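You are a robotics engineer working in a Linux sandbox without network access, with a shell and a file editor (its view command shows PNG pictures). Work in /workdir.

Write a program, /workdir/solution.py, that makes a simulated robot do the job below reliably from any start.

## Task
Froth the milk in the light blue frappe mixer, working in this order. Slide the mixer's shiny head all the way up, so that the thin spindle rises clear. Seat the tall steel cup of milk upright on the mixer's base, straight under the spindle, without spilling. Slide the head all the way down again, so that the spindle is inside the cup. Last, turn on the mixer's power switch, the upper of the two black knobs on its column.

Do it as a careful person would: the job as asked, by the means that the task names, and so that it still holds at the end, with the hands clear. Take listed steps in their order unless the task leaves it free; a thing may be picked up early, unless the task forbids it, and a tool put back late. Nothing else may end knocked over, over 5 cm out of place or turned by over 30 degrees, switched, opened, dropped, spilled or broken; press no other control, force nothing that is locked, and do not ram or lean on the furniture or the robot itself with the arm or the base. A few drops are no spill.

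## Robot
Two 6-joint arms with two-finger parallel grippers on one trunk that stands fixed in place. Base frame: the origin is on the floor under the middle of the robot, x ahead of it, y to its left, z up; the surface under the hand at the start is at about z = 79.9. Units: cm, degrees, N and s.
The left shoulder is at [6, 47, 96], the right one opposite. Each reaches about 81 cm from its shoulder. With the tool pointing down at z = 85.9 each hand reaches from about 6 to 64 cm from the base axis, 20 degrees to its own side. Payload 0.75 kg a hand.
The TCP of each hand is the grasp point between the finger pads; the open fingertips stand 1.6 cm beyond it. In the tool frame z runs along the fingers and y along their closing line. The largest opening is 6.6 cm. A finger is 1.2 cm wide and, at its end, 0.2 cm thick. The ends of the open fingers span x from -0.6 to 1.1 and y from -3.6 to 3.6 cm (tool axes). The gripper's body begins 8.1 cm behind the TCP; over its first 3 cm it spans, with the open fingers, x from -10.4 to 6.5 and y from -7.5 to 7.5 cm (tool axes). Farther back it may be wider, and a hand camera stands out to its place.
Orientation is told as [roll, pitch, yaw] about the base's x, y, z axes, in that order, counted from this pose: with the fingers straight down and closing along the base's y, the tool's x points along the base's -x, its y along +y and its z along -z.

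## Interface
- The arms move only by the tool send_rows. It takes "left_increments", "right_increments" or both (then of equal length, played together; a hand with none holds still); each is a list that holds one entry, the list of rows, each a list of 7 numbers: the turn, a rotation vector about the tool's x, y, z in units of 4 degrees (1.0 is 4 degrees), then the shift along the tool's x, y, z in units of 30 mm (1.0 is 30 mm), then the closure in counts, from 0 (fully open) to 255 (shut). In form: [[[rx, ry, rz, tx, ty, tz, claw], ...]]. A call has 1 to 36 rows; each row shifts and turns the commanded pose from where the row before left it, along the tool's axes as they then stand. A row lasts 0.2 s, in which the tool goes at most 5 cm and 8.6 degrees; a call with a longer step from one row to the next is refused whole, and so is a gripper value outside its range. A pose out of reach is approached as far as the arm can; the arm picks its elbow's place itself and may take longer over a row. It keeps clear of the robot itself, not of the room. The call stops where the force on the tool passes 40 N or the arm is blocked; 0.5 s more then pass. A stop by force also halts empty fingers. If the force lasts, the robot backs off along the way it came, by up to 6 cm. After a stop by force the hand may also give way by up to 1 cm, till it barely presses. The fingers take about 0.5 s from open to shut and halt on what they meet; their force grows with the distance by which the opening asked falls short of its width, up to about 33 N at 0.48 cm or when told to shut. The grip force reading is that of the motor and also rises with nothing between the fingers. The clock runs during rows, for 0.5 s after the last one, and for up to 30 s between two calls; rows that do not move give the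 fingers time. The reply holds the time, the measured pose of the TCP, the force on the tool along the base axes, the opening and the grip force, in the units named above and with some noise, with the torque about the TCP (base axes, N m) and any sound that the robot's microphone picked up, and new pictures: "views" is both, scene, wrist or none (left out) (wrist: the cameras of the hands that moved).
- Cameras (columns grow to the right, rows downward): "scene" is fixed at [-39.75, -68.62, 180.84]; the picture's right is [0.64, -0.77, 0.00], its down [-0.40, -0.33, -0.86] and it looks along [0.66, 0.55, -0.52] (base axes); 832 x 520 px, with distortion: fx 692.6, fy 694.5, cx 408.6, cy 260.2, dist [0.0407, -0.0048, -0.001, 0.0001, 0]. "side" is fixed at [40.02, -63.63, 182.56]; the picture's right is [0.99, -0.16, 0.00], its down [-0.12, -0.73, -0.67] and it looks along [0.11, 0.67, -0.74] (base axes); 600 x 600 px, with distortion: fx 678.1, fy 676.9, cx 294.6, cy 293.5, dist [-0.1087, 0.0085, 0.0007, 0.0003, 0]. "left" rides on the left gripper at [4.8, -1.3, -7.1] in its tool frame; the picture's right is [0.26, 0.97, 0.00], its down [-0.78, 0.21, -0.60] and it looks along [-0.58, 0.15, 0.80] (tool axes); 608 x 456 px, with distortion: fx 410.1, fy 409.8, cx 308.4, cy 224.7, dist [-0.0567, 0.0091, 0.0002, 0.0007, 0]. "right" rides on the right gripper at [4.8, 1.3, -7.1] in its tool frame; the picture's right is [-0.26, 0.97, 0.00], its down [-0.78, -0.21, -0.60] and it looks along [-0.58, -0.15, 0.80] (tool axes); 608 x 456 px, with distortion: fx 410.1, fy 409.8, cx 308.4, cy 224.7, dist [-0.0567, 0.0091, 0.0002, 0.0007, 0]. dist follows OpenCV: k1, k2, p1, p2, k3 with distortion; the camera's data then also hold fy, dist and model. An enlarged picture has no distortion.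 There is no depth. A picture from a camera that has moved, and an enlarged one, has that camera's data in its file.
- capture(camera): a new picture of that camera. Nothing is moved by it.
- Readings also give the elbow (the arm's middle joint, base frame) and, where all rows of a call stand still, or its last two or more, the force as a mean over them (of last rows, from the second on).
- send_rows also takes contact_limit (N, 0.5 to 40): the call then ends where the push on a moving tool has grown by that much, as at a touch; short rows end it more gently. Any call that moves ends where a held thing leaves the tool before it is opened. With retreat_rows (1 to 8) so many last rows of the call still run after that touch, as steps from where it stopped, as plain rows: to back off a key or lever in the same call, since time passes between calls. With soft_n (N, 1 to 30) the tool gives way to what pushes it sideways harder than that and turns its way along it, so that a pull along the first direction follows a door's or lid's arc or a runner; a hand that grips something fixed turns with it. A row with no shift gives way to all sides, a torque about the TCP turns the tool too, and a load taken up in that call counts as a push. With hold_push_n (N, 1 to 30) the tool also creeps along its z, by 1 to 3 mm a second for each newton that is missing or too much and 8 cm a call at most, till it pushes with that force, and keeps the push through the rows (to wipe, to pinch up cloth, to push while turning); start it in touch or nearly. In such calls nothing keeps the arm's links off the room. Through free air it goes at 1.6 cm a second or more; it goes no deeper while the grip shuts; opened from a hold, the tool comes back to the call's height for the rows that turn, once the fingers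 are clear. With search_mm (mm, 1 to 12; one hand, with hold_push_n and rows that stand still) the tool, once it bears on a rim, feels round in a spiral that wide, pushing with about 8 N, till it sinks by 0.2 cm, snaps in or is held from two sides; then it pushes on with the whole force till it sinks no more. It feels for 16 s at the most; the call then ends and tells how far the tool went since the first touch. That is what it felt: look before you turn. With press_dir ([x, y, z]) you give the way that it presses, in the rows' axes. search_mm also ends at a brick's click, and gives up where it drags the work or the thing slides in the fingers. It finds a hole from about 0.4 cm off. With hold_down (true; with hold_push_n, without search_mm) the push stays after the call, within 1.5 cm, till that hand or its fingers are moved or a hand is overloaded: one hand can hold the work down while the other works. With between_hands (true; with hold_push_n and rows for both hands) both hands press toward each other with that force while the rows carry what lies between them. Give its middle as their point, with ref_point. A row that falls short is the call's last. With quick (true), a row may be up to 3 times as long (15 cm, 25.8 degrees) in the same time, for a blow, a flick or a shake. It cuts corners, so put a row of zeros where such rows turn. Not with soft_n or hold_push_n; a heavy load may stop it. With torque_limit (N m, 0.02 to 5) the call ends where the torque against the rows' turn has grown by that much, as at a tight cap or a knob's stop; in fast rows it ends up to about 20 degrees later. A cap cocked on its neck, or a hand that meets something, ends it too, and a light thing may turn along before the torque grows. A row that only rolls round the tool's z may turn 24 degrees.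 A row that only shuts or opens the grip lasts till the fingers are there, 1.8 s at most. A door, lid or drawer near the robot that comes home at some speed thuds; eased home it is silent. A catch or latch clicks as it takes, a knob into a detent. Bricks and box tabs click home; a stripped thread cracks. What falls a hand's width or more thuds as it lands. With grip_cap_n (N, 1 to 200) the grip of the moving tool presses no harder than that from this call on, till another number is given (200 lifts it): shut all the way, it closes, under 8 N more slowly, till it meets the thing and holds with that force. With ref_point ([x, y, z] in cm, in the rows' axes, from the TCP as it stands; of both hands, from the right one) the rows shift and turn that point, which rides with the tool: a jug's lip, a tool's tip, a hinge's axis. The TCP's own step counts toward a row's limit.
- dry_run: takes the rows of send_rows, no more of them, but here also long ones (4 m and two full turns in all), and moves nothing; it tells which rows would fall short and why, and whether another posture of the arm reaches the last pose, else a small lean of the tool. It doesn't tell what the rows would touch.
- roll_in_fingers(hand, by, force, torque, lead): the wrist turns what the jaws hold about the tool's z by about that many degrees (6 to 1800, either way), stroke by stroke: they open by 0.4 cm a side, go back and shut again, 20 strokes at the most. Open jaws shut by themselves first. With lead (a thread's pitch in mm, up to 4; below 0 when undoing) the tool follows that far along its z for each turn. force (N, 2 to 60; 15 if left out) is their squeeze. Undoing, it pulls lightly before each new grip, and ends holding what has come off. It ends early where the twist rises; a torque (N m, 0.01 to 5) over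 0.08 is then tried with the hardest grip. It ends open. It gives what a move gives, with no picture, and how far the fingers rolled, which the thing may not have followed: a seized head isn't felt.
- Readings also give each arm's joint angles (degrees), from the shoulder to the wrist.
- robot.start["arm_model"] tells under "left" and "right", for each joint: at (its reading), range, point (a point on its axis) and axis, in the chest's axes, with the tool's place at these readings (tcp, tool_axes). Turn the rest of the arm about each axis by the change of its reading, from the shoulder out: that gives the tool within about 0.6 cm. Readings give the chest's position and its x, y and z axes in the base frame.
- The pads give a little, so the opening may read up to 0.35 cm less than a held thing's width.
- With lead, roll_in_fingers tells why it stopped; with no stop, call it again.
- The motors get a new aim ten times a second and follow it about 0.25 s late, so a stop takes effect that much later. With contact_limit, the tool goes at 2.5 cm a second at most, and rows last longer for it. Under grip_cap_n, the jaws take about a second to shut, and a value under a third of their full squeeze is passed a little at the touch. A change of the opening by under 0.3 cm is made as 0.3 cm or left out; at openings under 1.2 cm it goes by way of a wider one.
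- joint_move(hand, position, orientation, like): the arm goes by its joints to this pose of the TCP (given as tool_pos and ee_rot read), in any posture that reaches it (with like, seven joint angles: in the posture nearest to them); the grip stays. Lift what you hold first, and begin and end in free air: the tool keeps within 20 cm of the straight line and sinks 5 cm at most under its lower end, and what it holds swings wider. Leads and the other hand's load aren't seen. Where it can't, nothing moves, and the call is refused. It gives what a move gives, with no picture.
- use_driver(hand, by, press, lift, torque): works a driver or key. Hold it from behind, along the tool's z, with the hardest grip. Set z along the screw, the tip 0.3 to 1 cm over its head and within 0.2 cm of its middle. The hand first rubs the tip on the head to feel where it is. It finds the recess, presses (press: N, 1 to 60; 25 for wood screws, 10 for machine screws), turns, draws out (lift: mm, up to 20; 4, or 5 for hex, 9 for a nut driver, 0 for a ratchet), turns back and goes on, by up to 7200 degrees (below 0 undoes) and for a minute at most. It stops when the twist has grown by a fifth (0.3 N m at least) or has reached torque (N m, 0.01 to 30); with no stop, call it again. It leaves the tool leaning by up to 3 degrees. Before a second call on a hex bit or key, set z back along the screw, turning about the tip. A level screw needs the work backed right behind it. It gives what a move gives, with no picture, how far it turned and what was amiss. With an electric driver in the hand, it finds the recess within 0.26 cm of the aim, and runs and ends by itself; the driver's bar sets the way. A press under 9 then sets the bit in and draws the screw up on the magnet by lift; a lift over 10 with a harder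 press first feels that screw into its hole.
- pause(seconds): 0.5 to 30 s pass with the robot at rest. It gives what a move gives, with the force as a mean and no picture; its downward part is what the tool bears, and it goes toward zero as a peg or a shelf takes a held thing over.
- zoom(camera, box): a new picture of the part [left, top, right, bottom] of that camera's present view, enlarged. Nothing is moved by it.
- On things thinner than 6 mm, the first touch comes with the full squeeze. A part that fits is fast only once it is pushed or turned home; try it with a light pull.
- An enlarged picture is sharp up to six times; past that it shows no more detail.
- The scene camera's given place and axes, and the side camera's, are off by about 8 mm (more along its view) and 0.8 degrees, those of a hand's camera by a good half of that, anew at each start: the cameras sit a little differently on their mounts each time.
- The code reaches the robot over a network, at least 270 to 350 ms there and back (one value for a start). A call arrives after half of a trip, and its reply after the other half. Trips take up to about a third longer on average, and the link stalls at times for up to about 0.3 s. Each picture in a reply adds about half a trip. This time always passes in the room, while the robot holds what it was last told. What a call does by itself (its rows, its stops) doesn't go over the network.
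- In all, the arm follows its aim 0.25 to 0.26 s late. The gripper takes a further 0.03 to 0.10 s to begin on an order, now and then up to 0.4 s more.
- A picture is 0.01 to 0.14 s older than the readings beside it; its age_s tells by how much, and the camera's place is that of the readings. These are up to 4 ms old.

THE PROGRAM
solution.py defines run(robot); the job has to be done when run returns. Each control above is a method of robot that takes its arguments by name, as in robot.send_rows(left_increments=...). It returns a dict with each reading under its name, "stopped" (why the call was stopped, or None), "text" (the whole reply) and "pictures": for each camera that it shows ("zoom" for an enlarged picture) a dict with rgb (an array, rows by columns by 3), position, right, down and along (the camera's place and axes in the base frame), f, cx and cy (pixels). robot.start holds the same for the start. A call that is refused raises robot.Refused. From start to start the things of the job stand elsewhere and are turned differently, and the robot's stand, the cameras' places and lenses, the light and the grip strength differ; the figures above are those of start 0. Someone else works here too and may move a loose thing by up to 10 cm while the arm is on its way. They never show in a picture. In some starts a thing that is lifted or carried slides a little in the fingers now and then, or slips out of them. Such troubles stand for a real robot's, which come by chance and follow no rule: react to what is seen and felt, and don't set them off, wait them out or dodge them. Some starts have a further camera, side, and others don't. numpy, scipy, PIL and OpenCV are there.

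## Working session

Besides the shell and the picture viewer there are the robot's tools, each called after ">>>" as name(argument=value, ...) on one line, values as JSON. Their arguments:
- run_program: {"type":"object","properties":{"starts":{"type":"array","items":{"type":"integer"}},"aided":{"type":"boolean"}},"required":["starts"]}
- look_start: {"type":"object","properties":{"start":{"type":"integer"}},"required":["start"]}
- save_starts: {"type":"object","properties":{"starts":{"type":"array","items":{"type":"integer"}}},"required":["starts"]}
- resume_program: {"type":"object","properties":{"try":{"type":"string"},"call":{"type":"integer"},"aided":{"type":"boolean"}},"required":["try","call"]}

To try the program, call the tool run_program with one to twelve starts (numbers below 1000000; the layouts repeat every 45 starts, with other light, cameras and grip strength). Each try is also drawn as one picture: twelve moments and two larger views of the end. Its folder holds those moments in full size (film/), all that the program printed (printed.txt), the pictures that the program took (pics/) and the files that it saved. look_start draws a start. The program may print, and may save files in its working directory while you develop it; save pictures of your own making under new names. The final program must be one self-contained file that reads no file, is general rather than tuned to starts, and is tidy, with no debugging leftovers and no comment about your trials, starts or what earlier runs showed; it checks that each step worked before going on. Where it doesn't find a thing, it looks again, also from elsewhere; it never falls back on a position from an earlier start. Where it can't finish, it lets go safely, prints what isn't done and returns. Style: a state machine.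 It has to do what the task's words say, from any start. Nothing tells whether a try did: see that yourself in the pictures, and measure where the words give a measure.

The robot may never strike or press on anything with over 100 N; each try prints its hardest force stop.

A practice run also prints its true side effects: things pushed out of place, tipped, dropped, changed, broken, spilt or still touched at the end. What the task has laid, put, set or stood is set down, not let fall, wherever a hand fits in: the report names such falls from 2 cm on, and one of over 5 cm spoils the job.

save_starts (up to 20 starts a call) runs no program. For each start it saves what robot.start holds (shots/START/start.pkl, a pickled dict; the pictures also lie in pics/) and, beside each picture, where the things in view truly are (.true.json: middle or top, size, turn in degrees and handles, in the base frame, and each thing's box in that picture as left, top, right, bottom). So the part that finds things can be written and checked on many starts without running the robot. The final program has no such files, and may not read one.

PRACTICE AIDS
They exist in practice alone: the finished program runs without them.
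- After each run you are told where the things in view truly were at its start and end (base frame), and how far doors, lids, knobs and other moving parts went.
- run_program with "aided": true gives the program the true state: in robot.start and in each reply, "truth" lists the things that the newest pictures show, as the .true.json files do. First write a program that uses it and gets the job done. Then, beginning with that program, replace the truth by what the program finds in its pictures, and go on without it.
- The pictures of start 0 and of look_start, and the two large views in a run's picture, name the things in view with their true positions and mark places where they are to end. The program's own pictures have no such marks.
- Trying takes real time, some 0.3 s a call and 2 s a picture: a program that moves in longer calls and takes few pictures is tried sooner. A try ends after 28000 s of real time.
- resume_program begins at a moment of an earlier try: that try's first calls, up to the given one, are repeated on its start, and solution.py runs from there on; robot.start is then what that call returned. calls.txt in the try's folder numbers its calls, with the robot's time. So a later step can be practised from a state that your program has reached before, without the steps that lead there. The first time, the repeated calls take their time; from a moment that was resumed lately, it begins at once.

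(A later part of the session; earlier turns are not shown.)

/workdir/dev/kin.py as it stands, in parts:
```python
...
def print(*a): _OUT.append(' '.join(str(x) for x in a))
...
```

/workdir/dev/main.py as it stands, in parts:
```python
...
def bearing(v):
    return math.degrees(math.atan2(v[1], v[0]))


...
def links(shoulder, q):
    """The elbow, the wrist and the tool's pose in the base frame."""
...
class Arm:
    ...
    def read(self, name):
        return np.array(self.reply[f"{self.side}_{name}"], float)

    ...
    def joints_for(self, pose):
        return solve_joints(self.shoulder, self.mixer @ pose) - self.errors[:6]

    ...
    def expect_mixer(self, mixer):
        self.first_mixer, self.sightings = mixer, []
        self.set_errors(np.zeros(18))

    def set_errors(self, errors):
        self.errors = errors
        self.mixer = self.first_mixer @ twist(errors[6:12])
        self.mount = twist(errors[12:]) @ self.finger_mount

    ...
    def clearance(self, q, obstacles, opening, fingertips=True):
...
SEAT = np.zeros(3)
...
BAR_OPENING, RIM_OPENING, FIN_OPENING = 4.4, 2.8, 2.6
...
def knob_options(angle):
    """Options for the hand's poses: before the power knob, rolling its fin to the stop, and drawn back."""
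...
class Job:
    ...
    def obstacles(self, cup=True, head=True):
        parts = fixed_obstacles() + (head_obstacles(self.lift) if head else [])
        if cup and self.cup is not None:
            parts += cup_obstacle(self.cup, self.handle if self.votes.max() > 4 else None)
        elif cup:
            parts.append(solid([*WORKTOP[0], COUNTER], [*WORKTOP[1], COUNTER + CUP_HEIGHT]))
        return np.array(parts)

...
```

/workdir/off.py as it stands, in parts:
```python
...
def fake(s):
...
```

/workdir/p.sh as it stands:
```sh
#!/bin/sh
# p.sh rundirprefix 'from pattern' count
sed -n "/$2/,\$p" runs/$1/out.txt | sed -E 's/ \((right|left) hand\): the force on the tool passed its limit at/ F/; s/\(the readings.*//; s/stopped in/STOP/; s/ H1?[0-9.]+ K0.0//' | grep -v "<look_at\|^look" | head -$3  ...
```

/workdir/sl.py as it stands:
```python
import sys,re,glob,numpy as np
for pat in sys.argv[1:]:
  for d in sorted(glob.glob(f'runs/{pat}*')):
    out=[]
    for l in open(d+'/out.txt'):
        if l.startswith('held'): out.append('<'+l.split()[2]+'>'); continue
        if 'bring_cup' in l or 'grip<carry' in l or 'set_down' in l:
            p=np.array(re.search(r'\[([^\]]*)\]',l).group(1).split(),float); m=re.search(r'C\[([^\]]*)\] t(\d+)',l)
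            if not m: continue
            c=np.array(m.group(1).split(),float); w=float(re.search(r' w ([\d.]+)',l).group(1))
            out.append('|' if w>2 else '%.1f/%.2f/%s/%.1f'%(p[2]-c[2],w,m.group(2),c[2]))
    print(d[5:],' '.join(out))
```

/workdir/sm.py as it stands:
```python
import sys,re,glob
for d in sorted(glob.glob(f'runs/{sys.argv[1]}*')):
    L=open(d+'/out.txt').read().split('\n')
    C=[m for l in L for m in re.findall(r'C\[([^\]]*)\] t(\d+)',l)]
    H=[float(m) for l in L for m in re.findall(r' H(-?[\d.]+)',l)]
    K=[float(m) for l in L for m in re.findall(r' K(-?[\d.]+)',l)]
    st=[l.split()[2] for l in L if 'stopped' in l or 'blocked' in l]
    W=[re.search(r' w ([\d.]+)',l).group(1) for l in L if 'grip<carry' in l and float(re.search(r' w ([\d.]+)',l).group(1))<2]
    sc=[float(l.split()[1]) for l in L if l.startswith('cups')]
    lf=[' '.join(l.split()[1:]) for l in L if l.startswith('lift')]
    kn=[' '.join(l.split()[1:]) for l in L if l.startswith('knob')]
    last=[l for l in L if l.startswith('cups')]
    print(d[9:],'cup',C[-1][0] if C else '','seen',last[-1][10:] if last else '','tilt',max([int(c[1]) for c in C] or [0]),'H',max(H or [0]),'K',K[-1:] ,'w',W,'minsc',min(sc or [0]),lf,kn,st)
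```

>>> run_program(starts=[1008,1007,1010,1002], aided=true)

```text
start 1008: the program ran to its end; ended at 243 s after 120 calls; force stops 0; side effects: none; picture: runs/034_start1008/film.png
truly, at the start (base frame, cm): mixer head middle [64.3, 20.3, 107.6], slid to 12.0 (shut 0.0, open 12.0); tall mixer cup middle [65.5, 37.1, 86.5], turned 135.0 degrees; mixer cup stand top [63.4, 20.2, 83.8], turned -83.0 degrees; power switch of the frappe mixer middle [73.3, 11.8, 106.2], turned to 0.0 degrees (shut 0.0, open 90.0); juicer cover middle [45.3, 74.2, 118.2], turned to 0.0 degrees (shut 0.0, open 95.0); sparkling water key middle [58.1, -23.7, 115.2], slid to -0.0 (shut 0.0, open 0.4); power switch of the cream whipper middle [63.1, -53.8, 100.8], turned to 90.0 degrees (shut 0.0, open 90.0); cream key middle [65.3, -66.7, 109.2], slid to -0.0 (shut 0.0, open 0.4); still water key middle [56.9, -13.8, 115.2], slid to -0.0 (shut 0.0, open 0.4); cream well lid middle [72.2, -59.3, 122.3], turned to -0.0 degrees (shut 0.0, open 88.0)
truly, at the end (base frame, cm): mixer head middle [64.3, 20.3, 107.6], slid to 12.0 (shut 0.0, open 12.0); tall mixer cup middle [65.1, 20.2, 89.5], turned 180.0 degrees; mixer cup stand top [63.4, 20.2, 83.8], turned -83.0 degrees; power switch of the frappe mixer middle [73.3, 11.8, 106.2], turned to 0.0 degrees (shut 0.0, open 90.0); juicer cover middle [45.3, 74.2, 118.2], turned to 0.0 degrees (shut 0.0, open 95.0); sparkling water key middle [58.1, -23.7, 115.2], slid to -0.0 (shut 0.0, open 0.4); power switch of the cream whipper middle [63.1, -53.8, 100.8], turned to 90.0 degrees (shut 0.0, open 90.0); cream key middle [65.3, -66.7, 109.2], slid to -0.0 (shut 0.0, open 0.4); still water key middle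 [56.9, -13.8, 115.2], slid to -0.0 (shut 0.0, open 0.4); cream well lid middle [72.2, -59.3, 122.3], turned to -0.0 degrees (shut 0.0, open 88.0)
truly, parts that move: mixer head slides from 0 (shut) to 120 (open) mm: 120 at the start, -0 to 120 on the way, 120 at the end; power switch of the frappe mixer turns from 0 (shut) to 90 (open) degrees: 0 at the start, 0 to 0 on the way, 0 at the end; juicer cover turns from 0 (shut) to 95 (open) degrees: 0 at the start, 0 to 0 on the way, 0 at the end; sparkling water key slides from 0 (shut) to 4 (open) mm: -0 at the start, -0 to -0 on the way, -0 at the end; power switch of the cream whipper turns from 0 (shut) to 90 (open) degrees: 90 at the start, 90 to 90 on the way, 90 at the end; cream key slides from 0 (shut) to 4 (open) mm: -0 at the start, -0 to -0 on the way, -0 at the end; still water key slides from 0 (shut) to 4 (open) mm: -0 at the start, -0 to -0 on the way, -0 at the end; cream well lid turns from 0 (shut) to 88 (open) degrees: -0 at the start, -0 to -0 on the way, -0 at the end
Could not turn on the power: the power knob is out of reach. Not done: turn on the power, let the milk froth.
[1, 1, 1, 3, 2, 1, 1, 0, 0] stops 0

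start 1007: the program ran to its end; ended at 246 s after 101 calls; force stops 0; side effects: none; picture: runs/034_start1007/film.png
truly, at the start (base frame, cm): mixer head middle [64.9, -5.5, 106.5], slid to 12.0 (shut 0.0, open 12.0); tall mixer cup middle [43.8, 9.6, 85.4], turned -127.0 degrees; mixer cup stand top [63.9, -5.5, 82.7], turned -90.0 degrees; power switch of the frappe mixer middle [72.8, -15.0, 105.2], turned to 0.0 degrees (shut 0.0, open 90.0); juicer cover middle [52.3, 50.2, 117.1], turned to 0.0 degrees (shut 0.0, open 95.0); sparkling water key middle [53.5, -48.5, 114.2], slid to -0.0 (shut 0.0, open 0.4); still water key middle [53.5, -38.5, 114.2], slid to -0.0 (shut 0.0, open 0.4); power switch of the orange juicer middle [51.6, 36.5, 131.7], turned to 90.0 degrees (shut 0.0, open 90.0); peel drawer middle [58.7, 60.5, 88.1], slid to 0.0 (shut 0.0, open 11.0); power switch of the cream whipper middle [54.9, -79.0, 99.7], turned to 90.0 degrees (shut 0.0, open 90.0); white-lidded ginseng canister middle [33.8, 80.5, 87.9], turned -90.0 degrees
truly, at the end (base frame, cm): mixer head middle [64.9, -5.5, 106.5], slid to 12.0 (shut 0.0, open 12.0); tall mixer cup middle [65.5, -4.8, 88.4], turned -159.0 degrees; mixer cup stand top [63.9, -5.5, 82.7], turned -90.0 degrees; power switch of the frappe mixer middle [72.8, -15.0, 105.2], turned to 90.0 degrees (shut 0.0, open 90.0); juicer cover middle [52.3, 50.2, 117.1], turned to 0.0 degrees (shut 0.0, open 95.0); sparkling water key middle [53.5, -48.5, 114.2], slid to -0.0 (shut 0.0, open 0.4); still water key middle [53.5, -38.5, 114.2], slid to -0.0 (shut 0.0, open 0.4); power switch of the orange juicer middle [51.6, 36.5, 131.7], turned to 90.0 degrees (shut 0.0, open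 90.0); peel drawer middle [58.7, 60.5, 88.1], slid to 0.0 (shut 0.0, open 11.0); power switch of the cream whipper middle [54.9, -79.0, 99.7], turned to 90.0 degrees (shut 0.0, open 90.0); white-lidded ginseng canister middle [33.8, 80.5, 87.9], turned -90.0 degrees
truly, parts that move: mixer head slides from 0 (shut) to 120 (open) mm: 120 at the start, -0 to 120 on the way, 120 at the end; power switch of the frappe mixer turns from 0 (shut) to 90 (open) degrees: 0 at the start, 0 to 90 on the way, 90 at the end; juicer cover turns from 0 (shut) to 95 (open) degrees: 0 at the start, 0 to 0 on the way, 0 at the end; sparkling water key slides from 0 (shut) to 4 (open) mm: -0 at the start, -0 to -0 on the way, -0 at the end; still water key slides from 0 (shut) to 4 (open) mm: -0 at the start, -0 to -0 on the way, -0 at the end; power switch of the orange juicer turns from 0 (shut) to 90 (open) degrees: 90 at the start, 90 to 90 on the way, 90 at the end; peel drawer slides from 0 (shut) to 110 (open) mm: 0 at the start, 0 to 0 on the way, 0 at the end; power switch of the cream whipper turns from 0 (shut) to 90 (open) degrees: 90 at the start, 90 to 90 on the way, 90 at the end
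Done: the cup is seated, the head is down and the power is on.
[1, 1, 1, 1, 2, 1, 2, 1, 0] stops 0

start 1010: the program ran to its end; ended at 291 s after 124 calls; force stops 4, the hardest at 48 N; side effects: none; picture: runs/034_start1010/film.png
truly, at the start (base frame, cm): mixer head middle [72.2, -14.3, 106.2], slid to 12.0 (shut 0.0, open 12.0); tall mixer cup middle [53.0, -6.1, 85.1], turned -95.0 degrees; mixer cup stand top [71.3, -14.4, 82.4], turned -85.0 degrees; power switch of the frappe mixer middle [80.9, -23.1, 104.8], turned to 0.0 degrees (shut 0.0, open 90.0); juicer cover middle [55.1, 40.2, 116.8], turned to 0.0 degrees (shut 0.0, open 95.0); juicer start key middle [55.3, 37.5, 131.4], slid to -0.0 (shut 0.0, open 0.4); still water key middle [63.6, -48.1, 113.8], slid to -0.0 (shut 0.0, open 0.4); left squeezing drum middle [64.4, 48.3, 118.4], turned to -0.0 degrees (shut 0.0, open 360.0); white-lidded ginseng canister middle [34.1, 68.8, 87.5], turned -85.0 degrees; power switch of the orange juicer middle [55.5, 26.5, 131.4], turned to 90.0 degrees (shut 0.0, open 90.0); sparkling water key middle [64.4, -58.1, 113.8], slid to -0.0 (shut 0.0, open 0.4); right squeezing drum middle [65.6, 34.3, 118.4], turned to -0.0 degrees (shut 0.0, open 360.0); peel drawer middle [60.6, 51.0, 87.8], slid to 0.0 (shut 0.0, open 11.0); mixer rinse key middle [52.6, 81.9, 102.6], slid to -0.0 (shut 0.0, open 0.4)
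truly, at the end (base frame, cm): mixer head middle [72.2, -14.3, 106.2], slid to 12.0 (shut 0.0, open 12.0); tall mixer cup middle [71.9, -12.8, 88.1], turned -117.0 degrees; mixer cup stand top [71.3, -14.4, 82.4], turned -85.0 degrees; power switch of the frappe mixer middle [80.9, -23.1, 104.8], turned to 90.0 degrees (shut 0.0, open 90.0); juicer cover middle [55.1, 40.2, 116.8], turned to 0.0 degrees (shut 0.0, open 95.0); juicer start key middle [55.3, 37.5, 131.4], slid to -0.0 (shut 0.0, open 0.4); still water key middle [63.6, -48.1, 113.8], slid to -0.0 (shut 0.0, open 0.4); left squeezing drum middle [64.4, 48.3, 118.4], turned to -0.0 degrees (shut 0.0, open 360.0); white-lidded ginseng canister middle [34.1, 68.8, 87.5], turned -85.0 degrees; sparkling water key middle [64.4, -58.1, 113.8], slid to -0.0 (shut 0.0, open 0.4); power switch of the orange juicer middle [55.5, 26.5, 131.4], turned to 90.0 degrees (shut 0.0, open 90.0); right squeezing drum middle [65.6, 34.3, 118.4], turned to -0.0 degrees (shut 0.0, open 360.0); peel drawer middle [60.6, 51.0, 87.8], slid to 0.0 (shut 0.0, open 11.0); mixer rinse key middle [52.6, 81.9, 102.6], slid to -0.0 (shut 0.0, open 0.4)
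truly, parts that move: mixer head slides from 0 (shut) to 120 (open) mm: 120 at the start, -0 to 120 on the way, 120 at the end; power switch of the frappe mixer turns from 0 (shut) to 90 (open) degrees: 0 at the start, 0 to 90 on the way, 90 at the end; juicer cover turns from 0 (shut) to 95 (open) degrees: 0 at the start, 0 to 0 on the way, 0 at the end; juicer start key slides from 0 (shut) to 4 (open) mm: -0 at the start, -0 to -0 on the way, -0 at the end; still water key slides from 0 (shut) to 4 (open) mm: -0 at the start, -0 to -0 on the way, -0 at the end; left squeezing drum turns from 0 (shut) to 360 (open) degrees: -0 at the start, -0 to -0 on the way, -0 at the end; power switch of the orange juicer turns from 0 (shut) to 90 (open) degrees: 90 at the start, 90 to 90 on the way, 90 at the end; sparkling water key slides from 0 (shut) to 4 (open) mm: -0 at the start, -0 to -0 on the way, -0 at the end
Done: the cup is seated, the head is down and the power is on.
[1, 1, 1, 1, 2, 1, 3, 1, 0] stops 4

start 1002: the program ran to its end; ended at 353 s after 150 calls; force stops 4, the hardest at 51 N; side effects: none; picture: runs/034_start1002/film.png
truly, at the start (base frame, cm): mixer head middle [67.7, -10.2, 107.8], slid to 12.0 (shut 0.0, open 12.0); tall mixer cup middle [67.9, 15.4, 86.6], turned 1.0 degrees; mixer cup stand top [66.7, -10.3, 83.9], turned -86.0 degrees; power switch of the frappe mixer middle [76.2, -19.2, 106.4], turned to 0.0 degrees (shut 0.0, open 90.0); juicer cover middle [51.7, 44.6, 118.4], turned to 0.0 degrees (shut 0.0, open 95.0); juicer start key middle [51.9, 41.9, 132.9], slid to -0.0 (shut 0.0, open 0.4); still water key middle [58.4, -43.9, 115.4], slid to -0.0 (shut 0.0, open 0.4); sparkling water key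 middle [59.0, -53.9, 115.4], slid to -0.0 (shut 0.0, open 0.4); left squeezing drum middle [61.2, 52.5, 119.9], turned to -0.0 degrees (shut 0.0, open 360.0); power switch of the orange juicer middle [51.8, 30.8, 132.9], turned to 90.0 degrees (shut 0.0, open 90.0); right squeezing drum middle [62.1, 38.5, 119.9], turned to -0.0 degrees (shut 0.0, open 360.0); white-lidded ginseng canister middle [31.3, 73.6, 89.1], turned -86.0 degrees; peel drawer middle [57.4, 55.2, 89.4], slid to 0.0 (shut 0.0, open 11.0)
truly, at the end (base frame, cm): mixer head middle [67.7, -10.2, 107.8], slid to 12.0 (shut 0.0, open 12.0); tall mixer cup middle [66.6, -8.7, 89.6], turned -79.0 degrees; mixer cup stand top [66.7, -10.3, 83.9], turned -86.0 degrees; power switch of the frappe mixer middle [76.2, -19.2, 106.4], turned to 90.0 degrees (shut 0.0, open 90.0); juicer cover middle [51.7, 44.6, 118.4], turned to 0.0 degrees (shut 0.0, open 95.0); juicer start key middle [51.9, 41.9, 132.9], slid to -0.0 (shut 0.0, open 0.4); still water key middle [58.4, -43.9, 115.4], slid to -0.0 (shut 0.0, open 0.4); sparkling water key middle [59.0, -53.9, 115.4], slid to -0.0 (shut 0.0, open 0.4); left squeezing drum middle [61.2, 52.5, 119.9], turned to -0.0 degrees (shut 0.0, open 360.0); power switch of the orange juicer middle [51.8, 30.8, 132.9], turned to 90.0 degrees (shut 0.0, open 90.0); right squeezing drum middle [62.1, 38.5, 119.9], turned to -0.0 degrees (shut 0.0, open 360.0); white-lidded ginseng canister middle [31.3, 73.6, 89.1], turned -86.0 degrees; peel drawer middle [57.4, 55.2, 89.4], slid to 0.0 (shut 0.0, open 11.0)
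truly, parts that move: mixer head slides from 0 (shut) to 120 (open) mm: 120 at the start, -0 to 120 on the way, 120 at the end; power switch of the frappe mixer turns from 0 (shut) to 90 (open) degrees: 0 at the start, 0 to 90 on the way, 90 at the end; juicer cover turns from 0 (shut) to 95 (open) degrees: 0 at the start, 0 to 0 on the way, 0 at the end; juicer start key slides from 0 (shut) to 4 (open) mm: -0 at the start, -0 to -0 on the way, -0 at the end; still water key slides from 0 (shut) to 4 (open) mm: -0 at the start, -0 to -0 on the way, -0 at the end; sparkling water key slides from 0 (shut) to 4 (open) mm: -0 at the start, -0 to -0 on the way, -0 at the end; left squeezing drum turns from 0 (shut) to 360 (open) degrees: -0 at the start, -0 to -0 on the way, -0 at the end; power switch of the orange juicer turns from 0 (shut) to 90 (open) degrees: 90 at the start, 90 to 90 on the way, 90 at the end
Done: the cup is seated, the head is down and the power is on.
[1, 1, 1, 2, 2, 1, 3, 1, 0] stops 4
```

```bash
cd /workdir && python3 sm.py 034; python3 sl.py 034_start1008; tail -9 runs/034_start1008/out.txt | cut -c1-170; for s in 1010 1002; do echo; ./p.sh 034_start$s "== LOWER_HEAD" 60 190 | sed -E 's/ C\[.*h-?[0-9]+//' | grep -v "learn_lag\|settle\|relax\|travel<" | cut -c1-150; done
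```

```text
start1002 cup 0.2 -0. -0.1 seen [0.09 -0.06 0. ] tilt 9 H 12.0 K [90.0] w ['0.49', '0.42'] minsc 0.66 ['0.55 12.05', '0.52 0.00'] ['159 0', '158 0', '128 94'] ['line<switch_on', 'line<switch_on', 'grip<switch_on', 'line<switch_on']
start1007 cup 0.1 0.1 -0.  seen [-0.14 0.02 0. ] tilt 5 H 12.0 K [90.0] w ['0.44'] minsc 0.62 ['0.64 12.00', '0.54 0.00'] ['200 0', '150 90'] []
start1008 cup 0. -0. -0. seen [-0.13 0.09 0. ] tilt 7 H 12.0 K [0.0] w ['0.49', '0.55'] minsc 0.48 ['0.51 11.90', '0.46 -0.15'] ['177 0'] []
start1010 cup -0.1 0.1 -0.1 seen [-0.27 0.03 0. ] tilt 5 H 12.0 K [90.0] w ['0.56'] minsc 0.66 ['0.51 12.00', '0.54 -0.05'] ['160 0', '158 74', '146 90'] ['line<switch_on', 'switch_on', 'grip<switch_on', 'line<switch_on']
034_start1008 | | 10.7/0.49/5/-2.6 <0.30> 10.7/0.49/5/-1.5 <0.30> 10.8/0.44/6/-1.1 <0.55> 10.9/0.29/7/-1.2 <0.85> 10.9/0.29/7/-2.3 11.1/0.29/7/-2.5 | | 11.1/0.55/5/-2.8 <0.10> 10.9/0.47/6/-1.1 <0.25> 11.0/0.47/5/-1.0 <0.20> 11.0/0.47/5/1.5 <0.20> 10.9/0.47/6/1.2 <0.55> 11.0/0.47/6/0.7 10.9/0.47/6/0.7 |
look 14 l 12 dq [0.2 -0.1 0.2 1. 0.8 2.9] off [-0.18 -0.17 0.12]
lift 0.46 -0.15
== LOWER_HEAD -> SWITCH_ON
235.3 l travel<look_at [-11.8 -10.3 17.1] e [0.1 0.2 -0.2] F [-11 17 -1] w 6.57 q [-52 29 77 63 49 -88] C[0. -0. -0.] t0 h-6 H0.0 K0.0
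235.3 l learn_lag<travel [-11.8 -10.3 17.1] e [0.1 0.2 -0.2] F [-11 17 -1] w 6.57 q [-52 29 77 63 49 -88] C[0. -0. -0.] t0 h-6 H0.0 K0.0
look 15 l 13 dq [0.2 -0.1 0.3 1. 0.7 2.9] off [0.07 -0.12 0.06]
knob 177 0
242.4 l travel<withdraw [-30.2 30.6 31.8] e [0.1 -0.1 0.1] F [-9 0 -13] w 6.57 q [0 -19 90 -1 109 0] C[0. -0. -0.] t0 h-6 H0.0 K0.0
242.4 l learn_lag<travel [-30.2 30.6 31.8] e [0.1 -0.1 0.1] F [-9 0 -13] w 6.57 q [0 -19 90 -1 109 0] C[0. -0. -0.] t0 h-6 H0.0 K0.0

== LOWER_HEAD -> SWITCH_ON
knob 160 0
177.2 r grip<switch_on [-10.3 -12.8 24.1] e [-0. 0.1 0.1] F [-16 -4 -4] w 2.58 q [20 21 69 -1 49 -8]
190.4 r line<switch_on [4.9 -11.4 21.9] e [0.2 -0.2 0. ] F [-26 -8 2] w 2.58 q [14 51 57 137 34 34]
195.4 r line<switch_on [7. -10. 22.2] e [0. 0. 0.] F [-10 -5 0] w 2.49 q [14 58 44 132 29 40] H0.0 K-0.0 STOP row 12 F 40 N 
198.8 r grip<switch_on [7. -10.2 22.2] e [-0. -0.1 0. ] F [-17 -4 -1] w 1.63 q [14 58 44 132 29 40] H0.0 K0.5
202.8 r switch_on [6.9 -10.2 22.2] e [0. 0. 0.] F [-16 -7 0] w 1.47 q [14 58 44 132 30 105] H0.0 K67.9 STOP row 17 F 47 N 
205.5 r grip<switch_on [6.9 -10.1 22.4] e [0. 0. 0.] F [-8 -4 -1] w 2.43 q [14 58 44 132 30 104] H0.0 K67.6 STOP row 1 F 48 N 
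207.1 r grip<back_off [6.8 -10.1 22.5] e [-0.1 0.1 0.1] F [-16 -6 0] w 2.69 q [14 57 44 132 31 104] H0.0 K69.9
209.7 r line<back_off [1.8 -13.2 21.1] e [0.2 -0.2 -0.2] F [26 7 -6] w 2.81 q [12 46 71 141 43 92] H0.0 K70.0
knob 158 74
224.1 r grip<switch_on [-10.1 -13. 23.8] e [0.2 -0.1 -0.2] F [-12 -4 -2] w 2.6 q [20 21 70 -2 48 -8] H0.0 K70.0
239.1 r line<switch_on [4.8 -11.5 21.7] e [0.1 -0.4 -0.2] F [-25 -8 3] w 2.6 q [14 51 58 139 35 99] H0.0 K70.0
243.9 r line<switch_on [6.9 -10. 22.1] e [0. 0. 0.] F [-9 -5 0] w 2.54 q [15 57 45 133 29 107] H0.0 K70.4 STOP row 12 F 40 N 
247.2 r grip<switch_on [6.9 -10. 22.2] e [-0. -0. 0.1] F [-8 -2 0] w 1.41 q [15 57 45 134 29 107] H0.0 K70.8
249.9 r switch_on [6.9 -9.9 22.3] e [-0. 0.1 0.2] F [4 2 -1] w 1.36 q [15 57 45 134 29 136] H0.0 K90.0
253.2 r grip<switch_on [6.9 -10. 22.4] e [-0. -0.1 0.1] F [-6 -3 0] w 2.63 q [15 57 45 135 30 135] H0.0 K90.0
256.3 r line<switch_on [-0.9 -14.1 20.5] e [0.1 -0.1 -0.2] F [23 6 -7] w 2.63 q [12 41 81 146 47 120] H0.0 K90.0
== SWITCH_ON -> SWITCH_ON
knob 146 90
== SWITCH_ON -> FROTH
== FROTH -> DONE

== LOWER_HEAD -> SWITCH_ON
knob 159 0
243.9 r grip<switch_on [-10.2 -12.5 24.3] e [0. 0.1 -0.2] F [-17 -7 -8] w 2.59 q [25 15 75 -2 49 3]
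256.5 r line<switch_on [4.8 -11.3 21.8] e [0.1 -0.1 -0.4] F [-19 -8 1] w 2.59 q [17 39 74 152 28 24]
262.5 r line<switch_on [6.9 -10.5 22.1] e [0. 0. 0.] F [-7 -5 1] w 2.48 q [17 44 65 149 25 28] STOP row 10 F 44 N 
264.4 r line<switch_on [7. -10.4 22.2] e [0. 0. 0.] F [-11 -5 -1] w 2.48 q [18 43 65 150 25 27] H0.0 K0.5 STOP row 5 F 43 N 
267.0 r grip<switch_on [6.8 -10.1 22.1] e [0. 0. 0.] F [-7 -3 1] w 1.54 q [18 43 65 150 25 27] H0.0 K0.9 STOP row 1 F 51 N 
268.6 r grip<back_off [6.8 -10. 22.1] e [-0. 0.1 -0. ] F [-3 -1 0] w 2.8 q [18 43 65 150 25 27] H0.0 K0.3
271.0 r line<back_off [1.8 -13. 21.3] e [0.3 -0.3 -0.3] F [21 7 -4] w 2.8 q [16 33 85 156 35 21] H0.0 K0.3
knob 158 0
284.8 r grip<switch_on [-10.2 -12.5 23.9] e [-0.1 0.1 -0.6] F [-12 -5 -4] w 2.59 q [25 15 76 -1 48 3] H0.0 K0.3
297.4 r line<switch_on [4.9 -11.4 21.8] e [0.2 -0.2 -0.4] F [-19 -7 1] w 2.59 q [17 39 73 152 29 24] H0.0 K0.3
303.6 r line<switch_on [6.9 -10.2 22.2] e [0. 0. 0.] F [-4 -3 0] w 2.52 q [18 44 65 150 26 27] H0.0 K0.3 STOP row 10 F 40 N 
307.2 r grip<switch_on [6.8 -10.1 22.2] e [-0. 0.1 -0. ] F [-5 -1 1] w 1.57 q [18 44 65 149 26 28] H0.0 K0.1
312.9 r switch_on [6.8 -10. 22.4] e [-0.1 0.2 0.2] F [-2 0 1] w 1.29 q [18 43 65 150 26 128] H0.0 K90.0
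316.6 r grip<switch_on [6.8 -10.1 22.4] e [0. -0.1 0. ] F [1 1 1] w 2.55 q [18 43 65 150 26 127] H0.0 K90.0
319.5 r line<switch_on [-0.9 -14.5 21.2] e [0.2 -0.2 -0.4] F [18 5 -4] w 2.55 q [15 29 94 156 40 119] H0.0 K90.0
== SWITCH_ON -> SWITCH_ON
knob 128 94
== SWITCH_ON -> FROTH
== FROTH -> DONE
```

```bash
cd /workdir && cat > kn5.py <<'E'
from off import *
import re
L=pickle.load(open('runs/034_start1008/log.pkl','rb')); e=[x for x in L if x['tag']=='view'][-1]
dq=np.array([0.2,-0.1,0.3,1,.7,2.9]); j=fake(18); j.cup=SEAT; a=j.arms[0]; print(a.mixer)
M=links(a.shoulder,e['q']+dq)[2]@e['mount']@inv(e['pose']); print(M)
a.expect_mixer(M); a.set_errors(np.r_[dq,np.zeros(12)])
for c,p in sorted(knob_options(0),key=lambda o:o[0]):
    Q=np.array([a.joints_for(x) for x in p]); g=[a.clearance(q,j.obstacles(),FIN_OPENING,False) for q in Q]
    if min(g)>-0.5 and Q[:,2].min()>15: print(round(bearing(p[1][:,2])),round(np.degrees(np.arcsin(-p[1][2,2]))),Q[1].round(),Q[-2,5].round(),np.round(g,1))
E
python3 kn5.py; python3 - <<'E'
import glob,re
for d in sorted(glob.glob('/workdir/runs/0[23][0-9]*')):
    if d.split('/')[-1]<'025': continue
    try: L=open(d+'/out.txt').read().split('\n')
    except: continue
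    k=[i for i,l in enumerate(L) if 'travel<switch_on' in l]
    if not k: continue
    import numpy as np
    P=lambda l:np.array(re.search(r'\[([^\]]*)\]',l).group(1).split(),float)
    i=next(i for i in range(k[0],len(L)) if 'relax<switch' in L[i]); v=P(L[i])-P(L[k[0]])
    print(d[14:],'yaw %d p %d'%(np.degrees(np.arctan2(v[1],v[0])),-np.degrees(np.arcsin(v[2]/8))),P(L[i-1]),re.search(r'F \[[^\]]*\] w [\d.]+',L[i-1]).group(0),'STOP' if 'stopped' in L[i-1] else '',re.search(r' w [\d.]+',L[i+1]).group(0),[l.split()[2] for l in L if l.startswith('knob')][1:])
E
```

```text
[[ 0.99 -0.12  0.   66.5 ]
 [ 0.12  0.99  0.   35.7 ]
 [ 0.    0.    1.   82.4 ]
 [ 0.    0.    0.    1.  ]]
[[ 0.99 -0.12  0.   63.33]
 [ 0.12  0.99 -0.   20.75]
 [ 0.    0.    1.   83.81]
 [ 0.    0.    0.    1.  ]]
025_start1 yaw 24 p -18 [  6.9 -10.1  23.6] F [25 16 -5] w 2.59   w 1.47 ['12', '88']
025_start10 yaw 31 p -2 [  6.8 -10.   22.3] F [-27 -6 2] w 2.6   w 1.4 ['90']
025_start12 yaw 28 p -1 [  6.9 -10.   22.3] F [0 -1 -12] w 2.51   w 1.6 ['92']
025_start41 yaw 28 p -4 [  6.8 -10.1  22.4] F [-28 -10 4] w 2.6   w 1.5 ['86']
025_start9 yaw 31 p -7 [ 6.9 -9.9 22.2] F [-32 -13 1] w 2.58   w 1.62 ['88']
027_start14 yaw 22 p 26 [ 7.  -9.9 22.8] F [-30 -17 -6] w 2.59   w 1.44 ['88']
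027_start15 yaw 19 p 23 [  7.  -10.1  23.2] F [7 8 7] w 2.63 STOP  w 1.44 ['88']
027_start16 yaw 20 p 25 [ 7.1 -9.8 22.9] F [-26 -14 -5] w 2.6   w 1.45 ['90']
027_start19 yaw 20 p 24 [ 7.  -9.8 23.1] F [-32 -15 -7] w 2.6   w 1.61 ['88']
027_start20 yaw 28 p -9 [  6.9 -10.3  22.5] F [-31 -12 3] w 2.58   w 1.55 ['90']
027_start21 yaw 19 p 22 [ 7.1 -9.9 23.1] F [-29 -18 -7] w 2.6   w 1.45 ['88']
027_start3 yaw 19 p 22 [ 7.1 -9.9 23. ] F [-27 -18 -4] w 2.58   w 1.56 ['92']
028_start114 yaw 20 p 27 [ 7.1 -9.9 22.9] F [-27 -16 -6] w 2.55   w 1.43 ['88']
028_start160 yaw 29 p 0 [  6.9 -10.1  22.6] F [-30 -17 -1] w 2.57   w 1.62 ['88']
028_start206 yaw 27 p -8 [  6.9 -10.1  22.3] F [-37 -12 1] w 2.57   w 1.58 ['92']
028_start22 yaw 25 p -10 [ 6.9 -9.9 22.3] F [-31 -21 0] w 2.59   w 1.63 ['86']
028_start252 yaw 26 p -7 [  6.9 -10.   22.2] F [-7 -2 0] w 2.63 STOP  w 1.51 ['90']
028_start298 yaw 19 p 25 [ 7.  -9.9 22.9] F [-23 -12 -3] w 2.6   w 1.45 ['88']
028_start344 yaw 20 p 24 [  7.1 -10.   23.2] F [-28 -18 -4] w 2.6   w 1.4 ['88']
028_start436 yaw 9 p 18 [  6.7 -11.4  19.9] F [-26 -8 3] w 2.59   w 0.0 ['0', '-2', '0', '0', '0', '0']
028_start482 yaw 29 p 0 [  6.9 -10.   22.4] F [-28 -12 -1] w 2.58   w 1.63 ['94']
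028_start528 yaw 21 p -9 [  6.2 -10.2  21.3] F [-23 12 2] w 2.59   w 1.26 ['90']
028_start68 yaw 18 p 22 [ 7.1 -9.7 23. ] F [-23 -11 -4] w 2.6   w 1.41 ['88']
031_start436 yaw 27 p -6 [  6.9 -10.1  22.2] F [-35 -11 4] w 2.54   w 1.58 ['88']
031_start574 yaw 27 p 0 [  6.9 -10.5  22.7] F [-10 -5 -2] w 2.46 STOP  w 1.57 ['92']
031_start620 yaw 21 p 28 [ 7.1 -9.7 23.3] F [-28 -14 -6] w 2.6   w 1.47 ['90']
031_start712 yaw 19 p 24 [ 7.1 -9.9 23.1] F [-30 -13 -6] w 2.6   w 1.4 ['92']
031_start758 yaw 28 p -2 [  6.8 -10.2  22.2] F [-9 -5 1] w 2.52 STOP  w 1.57 ['90']
031_start804 yaw 21 p 22 [ 7.  -9.9 23.4] F [-34 -14 -4] w 2.58   w 1.59 ['94']
031_start850 yaw 20 p 23 [ 7.1 -9.9 23.1] F [-27 -20 -4] w 2.61   w 1.45 ['88']
031_start897 yaw 27 p 3 [  6.9 -10.1  22.5] F [-22 -14 0] w 2.61   w 1.62 ['86']
031_start943 yaw 19 p 22 [ 7.1 -9.9 23.1] F [-32 -12 -6] w 2.58   w 1.43 ['88']
032_start3 yaw 18 p 25 [  7.1 -10.   23. ] F [-21 -14 -4] w 2.58   w 1.39 ['86']
032_start390 yaw 30 p -9 [  6.8 -10.   22.3] F [-21 -6 2] w 2.6   w 1.6 ['90']
032_start436 yaw 28 p -8 [  6.9 -10.   22.3] F [-25 -7 4] w 2.56   w 1.6 ['88']
032_start52 yaw 20 p 32 [ 7.1 -9.9 22.9] F [-22 -8 -5] w 2.57   w 1.46 ['8', '94']
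032_start56 yaw 19 p 30 [  7. -10.  23.] F [-20 -13 -5] w 2.55   w 1.4 ['88']
032_start58 yaw 25 p -10 [  6.9 -10.3  22.3] F [-34 -9 0] w 2.57   w 1.55 ['88']
032_start62 yaw 19 p 26 [ 7.1 -9.8 23.1] F [-25 -14 -5] w 2.61   w 1.4 ['92']
032_start666 yaw 24 p -9 [  6.9 -10.   22.2] F [-10 -5 0] w 2.65 STOP  w 1.53 ['90']
032_start89 yaw 22 p 18 [ 7.1 -9.8 22.9] F [-33 -15 -4] w 2.54   w 1.39 ['92']
034_start1002 yaw 26 p -5 [  7.  -10.4  22.2] F [-11 -5 -1] w 2.48 STOP  w 1.54 ['0', '94']
034_start1007 yaw 18 p 26 [  7.1 -10.1  22.8] F [-31 -16 -5] w 2.58   w 1.45 ['90']
034_start1010 yaw 29 p -7 [  7.  -10.   22.2] F [-10 -5 0] w 2.49 STOP  w 1.63 ['74', '90']
```

>>> save_starts(starts=[63,108,153,198,243,288,1008,78,123,168,213,258,1012,1013,1014,1015,1016,1017,1018,1019])

```text
shots/63: start.pkl, pics/000_scene.true.json, pics/000_right.true.json, pics/000_left.true.json, pics/000_side.true.json
shots/108: start.pkl, pics/000_scene.true.json, pics/000_right.true.json, pics/000_left.true.json, pics/000_side.true.json
shots/153: start.pkl, pics/000_scene.true.json, pics/000_right.true.json, pics/000_left.true.json, pics/000_side.true.json
shots/198: start.pkl, pics/000_scene.true.json, pics/000_right.true.json, pics/000_left.true.json, pics/000_side.true.json
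shots/243: start.pkl, pics/000_scene.true.json, pics/000_right.true.json, pics/000_left.true.json, pics/000_side.true.json
shots/288: start.pkl, pics/000_scene.true.json, pics/000_right.true.json, pics/000_left.true.json, pics/000_side.true.json
shots/1008: start.pkl, pics/000_scene.true.json, pics/000_right.true.json, pics/000_left.true.json, pics/000_side.true.json
shots/78: start.pkl, pics/000_scene.true.json, pics/000_right.true.json, pics/000_left.true.json, pics/000_side.true.json
shots/123: start.pkl, pics/000_scene.true.json, pics/000_right.true.json, pics/000_left.true.json, pics/000_side.true.json
shots/168: start.pkl, pics/000_scene.true.json, pics/000_right.true.json, pics/000_left.true.json, pics/000_side.true.json
shots/213: start.pkl, pics/000_scene.true.json, pics/000_right.true.json, pics/000_left.true.json, pics/000_side.true.json
shots/258: start.pkl, pics/000_scene.true.json, pics/000_right.true.json, pics/000_left.true.json, pics/000_side.true.json
shots/1012: start.pkl, pics/000_scene.true.json, pics/000_right.true.json, pics/000_left.true.json, pics/000_side.true.json
shots/1013: start.pkl, pics/000_scene.true.json, pics/000_right.true.json, pics/000_left.true.json, pics/000_side.true.json
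shots/1014: start.pkl, pics/000_scene.true.json, pics/000_right.true.json, pics/000_left.true.json, pics/000_side.true.json
shots/1015: start.pkl, pics/000_scene.true.json, pics/000_right.true.json, pics/000_left.true.json, pics/000_side.true.json
shots/1016: start.pkl, pics/000_scene.true.json, pics/000_right.true.json, pics/000_left.true.json, pics/000_side.true.json
shots/1017: start.pkl, pics/000_scene.true.json, pics/000_right.true.json, pics/000_left.true.json, pics/000_side.true.json
shots/1018: start.pkl, pics/000_scene.true.json, pics/000_right.true.json, pics/000_left.true.json, pics/000_side.true.json
shots/1019: start.pkl, pics/000_scene.true.json, pics/000_right.true.json, pics/000_left.true.json, pics/000_side.true.json
```

```bash
cd /workdir && ls shots | wc -l; cat > stands.py <<'E'
from off import *
import os,re,collections
R=collections.defaultdict(lambda:collections.defaultdict(list))
for s in sorted(map(int,os.listdir('shots'))):
    T={}
    for f in glob.glob(f'shots/{s}/**/*.true.json',recursive=True):
        d=json.load(open(f)); d=d if isinstance(d,list) else d['things']
        for t in d: T[t['name']]=t
    t=T.get('mixer cup stand')
    if t: R[s%45][(*t['top'][:2],t.get('yaw')+90)].append(s)
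    else: print('no stand',s)
for k in sorted(R):
    if len(R[k])>1 or len(sys.argv)>1: print(k,dict(R[k]))
E
python3 stands.py all; grep -h -m1 "" runs/028_start528/out.txt; python3 -c "
import pickle
L=pickle.load(open('/workdir/runs/028_start528/log.pkl','rb'))
print([t for e in L if 'r' in e for t in e['r']['truth'] if t['name']=='mixer cup stand'][0])"
```

```text
69
0 {(66.3, -12.0, 5.0): [0, 45, 90]}
1 {(61.9, 4.1, 3.0): [1, 46]}
2 {(67.9, -13.1, 5.0): [2]}
3 {(60.8, -4.4, 2.0): [3]}
4 {(64.7, -4.9, -5.0): [4]}
5 {(62.1, -2.9, -3.0): [5]}
6 {(61.2, 0.1, 3.0): [6]}
7 {(64.8, -13.2, -4.0): [7]}
8 {(62.9, 1.2, -1.0): [8]}
9 {(67.6, -8.9, 7.0): [9]}
10 {(69.7, -16.4, 6.0): [10, 1000]}
11 {(62.4, -9.5, -4.0): [11]}
12 {(66.7, -10.3, 4.0): [12]}
13 {(69.3, -19.1, 7.0): [13]}
14 {(63.9, -4.2, -4.0): [14]}
15 {(61.3, -1.0, 0.0): [15]}
16 {(63.8, -3.9, -4.0): [16]}
17 {(63.9, -5.5, 0.0): [17]}
18 {(66.5, 35.7, 7.0): [18, 108, 243], (63.4, 20.2, 7.0): [63, 153, 198, 288, 1008]}
19 {(65.3, -9.3, -3.0): [19]}
20 {(71.3, -14.4, 5.0): [20]}
21 {(62.7, -1.8, -1.0): [21]}
22 {(61.5, 3.8, -2.0): [22], (61.1, -6.2, -2.0): [1012]}
23 {(64.9, -10.7, -3.0): [23, 1013]}
24 {(61.0, -0.7, 3.0): [24, 1014]}
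25 {(63.6, -6.3, 2.0): [25], (63.1, 3.7, 2.0): [1015]}
26 {(69.6, -14.6, 6.0): [26, 1016]}
27 {(67.2, -4.5, -6.0): [27], (66.1, -14.5, -6.0): [1017]}
28 {(63.5, -9.5, -2.0): [28, 1018]}
29 {(59.8, -0.4, 0.0): [29, 1019]}
30 {(68.9, -10.8, 1.0): [30]}
31 {(73.4, -17.8, 5.0): [31]}
32 {(63.9, -11.6, -2.0): [32]}
33 {(65.9, 35.6, 6.0): [33, 78, 123, 168, 213, 258]}
34 {(65.3, -11.1, 3.0): [34]}
35 {(62.8, -9.8, -3.0): [35]}
36 {(60.9, 4.7, 2.0): [36]}
37 {(65.8, -10.9, -4.0): [37]}
38 {(67.2, -9.0, 5.0): [38]}
39 {(65.1, -12.5, -5.0): [39]}
40 {(59.3, -1.4, 1.0): [40]}
41 {(72.2, -14.7, 6.0): [41]}
42 {(65.0, -4.3, 4.0): [42]}
43 {(66.1, -14.8, -7.0): [43]}
44 {(69.3, -11.7, -6.0): [44]}
C[-6.5 19.3 -3. ] t0 h-111 H0.0 K0.0
{'name': 'mixer cup stand', 'top': [65.9, 35.6, 83.9], 'size': [9.0, 9.0], 'yaw': -84.0}
```

>>> save_starts(starts=[500,501,502,503,504,505,506,507,508,509,510,511,512,513,514,515,516,517,518,519])

```text
shots/500: start.pkl, pics/000_scene.true.json, pics/000_right.true.json, pics/000_left.true.json, pics/000_side.true.json
shots/501: start.pkl, pics/000_scene.true.json, pics/000_right.true.json, pics/000_left.true.json, pics/000_side.true.json
shots/502: start.pkl, pics/000_scene.true.json, pics/000_right.true.json, pics/000_left.true.json, pics/000_side.true.json
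shots/503: start.pkl, pics/000_scene.true.json, pics/000_right.true.json, pics/000_left.true.json, pics/000_side.true.json
shots/504: start.pkl, pics/000_scene.true.json, pics/000_right.true.json, pics/000_left.true.json, pics/000_side.true.json
shots/505: start.pkl, pics/000_scene.true.json, pics/000_right.true.json, pics/000_left.true.json, pics/000_side.true.json
shots/506: start.pkl, pics/000_scene.true.json, pics/000_right.true.json, pics/000_left.true.json, pics/000_side.true.json
shots/507: start.pkl, pics/000_scene.true.json, pics/000_right.true.json, pics/000_left.true.json, pics/000_side.true.json
shots/508: start.pkl, pics/000_scene.true.json, pics/000_right.true.json, pics/000_left.true.json, pics/000_side.true.json
shots/509: start.pkl, pics/000_scene.true.json, pics/000_right.true.json, pics/000_left.true.json, pics/000_side.true.json
shots/510: start.pkl, pics/000_scene.true.json, pics/000_right.true.json, pics/000_left.true.json, pics/000_side.true.json
shots/511: start.pkl, pics/000_scene.true.json, pics/000_right.true.json, pics/000_left.true.json, pics/000_side.true.json
shots/512: start.pkl, pics/000_scene.true.json, pics/000_right.true.json, pics/000_left.true.json, pics/000_side.true.json
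shots/513: start.pkl, pics/000_scene.true.json, pics/000_right.true.json, pics/000_left.true.json, pics/000_side.true.json
shots/514: start.pkl, pics/000_scene.true.json, pics/000_right.true.json, pics/000_left.true.json, pics/000_side.true.json
shots/515: start.pkl, pics/000_scene.true.json, pics/000_right.true.json, pics/000_left.true.json, pics/000_side.true.json
shots/516: start.pkl, pics/000_scene.true.json, pics/000_right.true.json, pics/000_left.true.json, pics/000_side.true.json
shots/517: start.pkl, pics/000_scene.true.json, pics/000_right.true.json, pics/000_left.true.json, pics/000_side.true.json
shots/518: start.pkl, pics/000_scene.true.json, pics/000_right.true.json, pics/000_left.true.json, pics/000_side.true.json
shots/519: start.pkl, pics/000_scene.true.json, pics/000_right.true.json, pics/000_left.true.json, pics/000_side.true.json
```

>>> save_starts(starts=[520,521,522,523,524,525,526,527,529,530,531,532,533,534,535,536,537,538,539,540])

```text
shots/520: start.pkl, pics/000_scene.true.json, pics/000_right.true.json, pics/000_left.true.json, pics/000_side.true.json
shots/521: start.pkl, pics/000_scene.true.json, pics/000_right.true.json, pics/000_left.true.json, pics/000_side.true.json
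shots/522: start.pkl, pics/000_scene.true.json, pics/000_right.true.json, pics/000_left.true.json, pics/000_side.true.json
shots/523: start.pkl, pics/000_scene.true.json, pics/000_right.true.json, pics/000_left.true.json, pics/000_side.true.json
shots/524: start.pkl, pics/000_scene.true.json, pics/000_right.true.json, pics/000_left.true.json, pics/000_side.true.json
shots/525: start.pkl, pics/000_scene.true.json, pics/000_right.true.json, pics/000_left.true.json, pics/000_side.true.json
shots/526: start.pkl, pics/000_scene.true.json, pics/000_right.true.json, pics/000_left.true.json, pics/000_side.true.json
shots/527: start.pkl, pics/000_scene.true.json, pics/000_right.true.json, pics/000_left.true.json, pics/000_side.true.json
shots/529: start.pkl, pics/000_scene.true.json, pics/000_right.true.json, pics/000_left.true.json, pics/000_side.true.json
shots/530: start.pkl, pics/000_scene.true.json, pics/000_right.true.json, pics/000_left.true.json, pics/000_side.true.json
shots/531: start.pkl, pics/000_scene.true.json, pics/000_right.true.json, pics/000_left.true.json, pics/000_side.true.json
shots/532: start.pkl, pics/000_scene.true.json, pics/000_right.true.json, pics/000_left.true.json, pics/000_side.true.json
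shots/533: start.pkl, pics/000_scene.true.json, pics/000_right.true.json, pics/000_left.true.json, pics/000_side.true.json
shots/534: start.pkl, pics/000_scene.true.json, pics/000_right.true.json, pics/000_left.true.json, pics/000_side.true.json
shots/535: start.pkl, pics/000_scene.true.json, pics/000_right.true.json, pics/000_left.true.json, pics/000_side.true.json
shots/536: start.pkl, pics/000_scene.true.json, pics/000_right.true.json, pics/000_left.true.json, pics/000_side.true.json
shots/537: start.pkl, pics/000_scene.true.json, pics/000_right.true.json, pics/000_left.true.json, pics/000_side.true.json
shots/538: start.pkl, pics/000_scene.true.json, pics/000_right.true.json, pics/000_left.true.json, pics/000_side.true.json
shots/539: start.pkl, pics/000_scene.true.json, pics/000_right.true.json, pics/000_left.true.json, pics/000_side.true.json
shots/540: start.pkl, pics/000_scene.true.json, pics/000_right.true.json, pics/000_left.true.json, pics/000_side.true.json
```

>>> save_starts(starts=[541,542,543,544,545,546,547,548,549,550,551,552,553,554,555,556,557,558,559,560])

```text
shots/541: start.pkl, pics/000_scene.true.json, pics/000_right.true.json, pics/000_left.true.json, pics/000_side.true.json
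shots/542: start.pkl, pics/000_scene.true.json, pics/000_right.true.json, pics/000_left.true.json, pics/000_side.true.json
shots/543: start.pkl, pics/000_scene.true.json, pics/000_right.true.json, pics/000_left.true.json, pics/000_side.true.json
shots/544: start.pkl, pics/000_scene.true.json, pics/000_right.true.json, pics/000_left.true.json, pics/000_side.true.json
shots/545: start.pkl, pics/000_scene.true.json, pics/000_right.true.json, pics/000_left.true.json, pics/000_side.true.json
shots/546: start.pkl, pics/000_scene.true.json, pics/000_right.true.json, pics/000_left.true.json, pics/000_side.true.json
shots/547: start.pkl, pics/000_scene.true.json, pics/000_right.true.json, pics/000_left.true.json, pics/000_side.true.json
shots/548: start.pkl, pics/000_scene.true.json, pics/000_right.true.json, pics/000_left.true.json, pics/000_side.true.json
shots/549: start.pkl, pics/000_scene.true.json, pics/000_right.true.json, pics/000_left.true.json, pics/000_side.true.json
shots/550: start.pkl, pics/000_scene.true.json, pics/000_right.true.json, pics/000_left.true.json, pics/000_side.true.json
shots/551: start.pkl, pics/000_scene.true.json, pics/000_right.true.json, pics/000_left.true.json, pics/000_side.true.json
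shots/552: start.pkl, pics/000_scene.true.json, pics/000_right.true.json, pics/000_left.true.json, pics/000_side.true.json
shots/553: start.pkl, pics/000_scene.true.json, pics/000_right.true.json, pics/000_left.true.json, pics/000_side.true.json
shots/554: start.pkl, pics/000_scene.true.json, pics/000_right.true.json, pics/000_left.true.json, pics/000_side.true.json
shots/555: start.pkl, pics/000_scene.true.json, pics/000_right.true.json, pics/000_left.true.json, pics/000_side.true.json
shots/556: start.pkl, pics/000_scene.true.json, pics/000_right.true.json, pics/000_left.true.json, pics/000_side.true.json
shots/557: start.pkl, pics/000_scene.true.json, pics/000_right.true.json, pics/000_left.true.json, pics/000_side.true.json
shots/558: start.pkl, pics/000_scene.true.json, pics/000_right.true.json, pics/000_left.true.json, pics/000_side.true.json
shots/559: start.pkl, pics/000_scene.true.json, pics/000_right.true.json, pics/000_left.true.json, pics/000_side.true.json
shots/560: start.pkl, pics/000_scene.true.json, pics/000_right.true.json, pics/000_left.true.json, pics/000_side.true.json
```

>>> save_starts(starts=[561,562,563,564,565,566,567,568,569,570,571,572,573,575,576,577,578,579,580,581])

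```text
shots/561: start.pkl, pics/000_scene.true.json, pics/000_right.true.json, pics/000_left.true.json, pics/000_side.true.json
shots/562: start.pkl, pics/000_scene.true.json, pics/000_right.true.json, pics/000_left.true.json, pics/000_side.true.json
shots/563: start.pkl, pics/000_scene.true.json, pics/000_right.true.json, pics/000_left.true.json, pics/000_side.true.json
shots/564: start.pkl, pics/000_scene.true.json, pics/000_right.true.json, pics/000_left.true.json, pics/000_side.true.json
shots/565: start.pkl, pics/000_scene.true.json, pics/000_right.true.json, pics/000_left.true.json, pics/000_side.true.json
shots/566: start.pkl, pics/000_scene.true.json, pics/000_right.true.json, pics/000_left.true.json, pics/000_side.true.json
shots/567: start.pkl, pics/000_scene.true.json, pics/000_right.true.json, pics/000_left.true.json, pics/000_side.true.json
shots/568: start.pkl, pics/000_scene.true.json, pics/000_right.true.json, pics/000_left.true.json, pics/000_side.true.json
shots/569: start.pkl, pics/000_scene.true.json, pics/000_right.true.json, pics/000_left.true.json, pics/000_side.true.json
shots/570: start.pkl, pics/000_scene.true.json, pics/000_right.true.json, pics/000_left.true.json, pics/000_side.true.json
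shots/571: start.pkl, pics/000_scene.true.json, pics/000_right.true.json, pics/000_left.true.json, pics/000_side.true.json
shots/572: start.pkl, pics/000_scene.true.json, pics/000_right.true.json, pics/000_left.true.json, pics/000_side.true.json
shots/573: start.pkl, pics/000_scene.true.json, pics/000_right.true.json, pics/000_left.true.json, pics/000_side.true.json
shots/575: start.pkl, pics/000_scene.true.json, pics/000_right.true.json, pics/000_left.true.json, pics/000_side.true.json
shots/576: start.pkl, pics/000_scene.true.json, pics/000_right.true.json, pics/000_left.true.json, pics/000_side.true.json
shots/577: start.pkl, pics/000_scene.true.json, pics/000_right.true.json, pics/000_left.true.json, pics/000_side.true.json
shots/578: start.pkl, pics/000_scene.true.json, pics/000_right.true.json, pics/000_left.true.json, pics/000_side.true.json
shots/579: start.pkl, pics/000_scene.true.json, pics/000_right.true.json, pics/000_left.true.json, pics/000_side.true.json
shots/580: start.pkl, pics/000_scene.true.json, pics/000_right.true.json, pics/000_left.true.json, pics/000_side.true.json
shots/581: start.pkl, pics/000_scene.true.json, pics/000_right.true.json, pics/000_left.true.json, pics/000_side.true.json
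```

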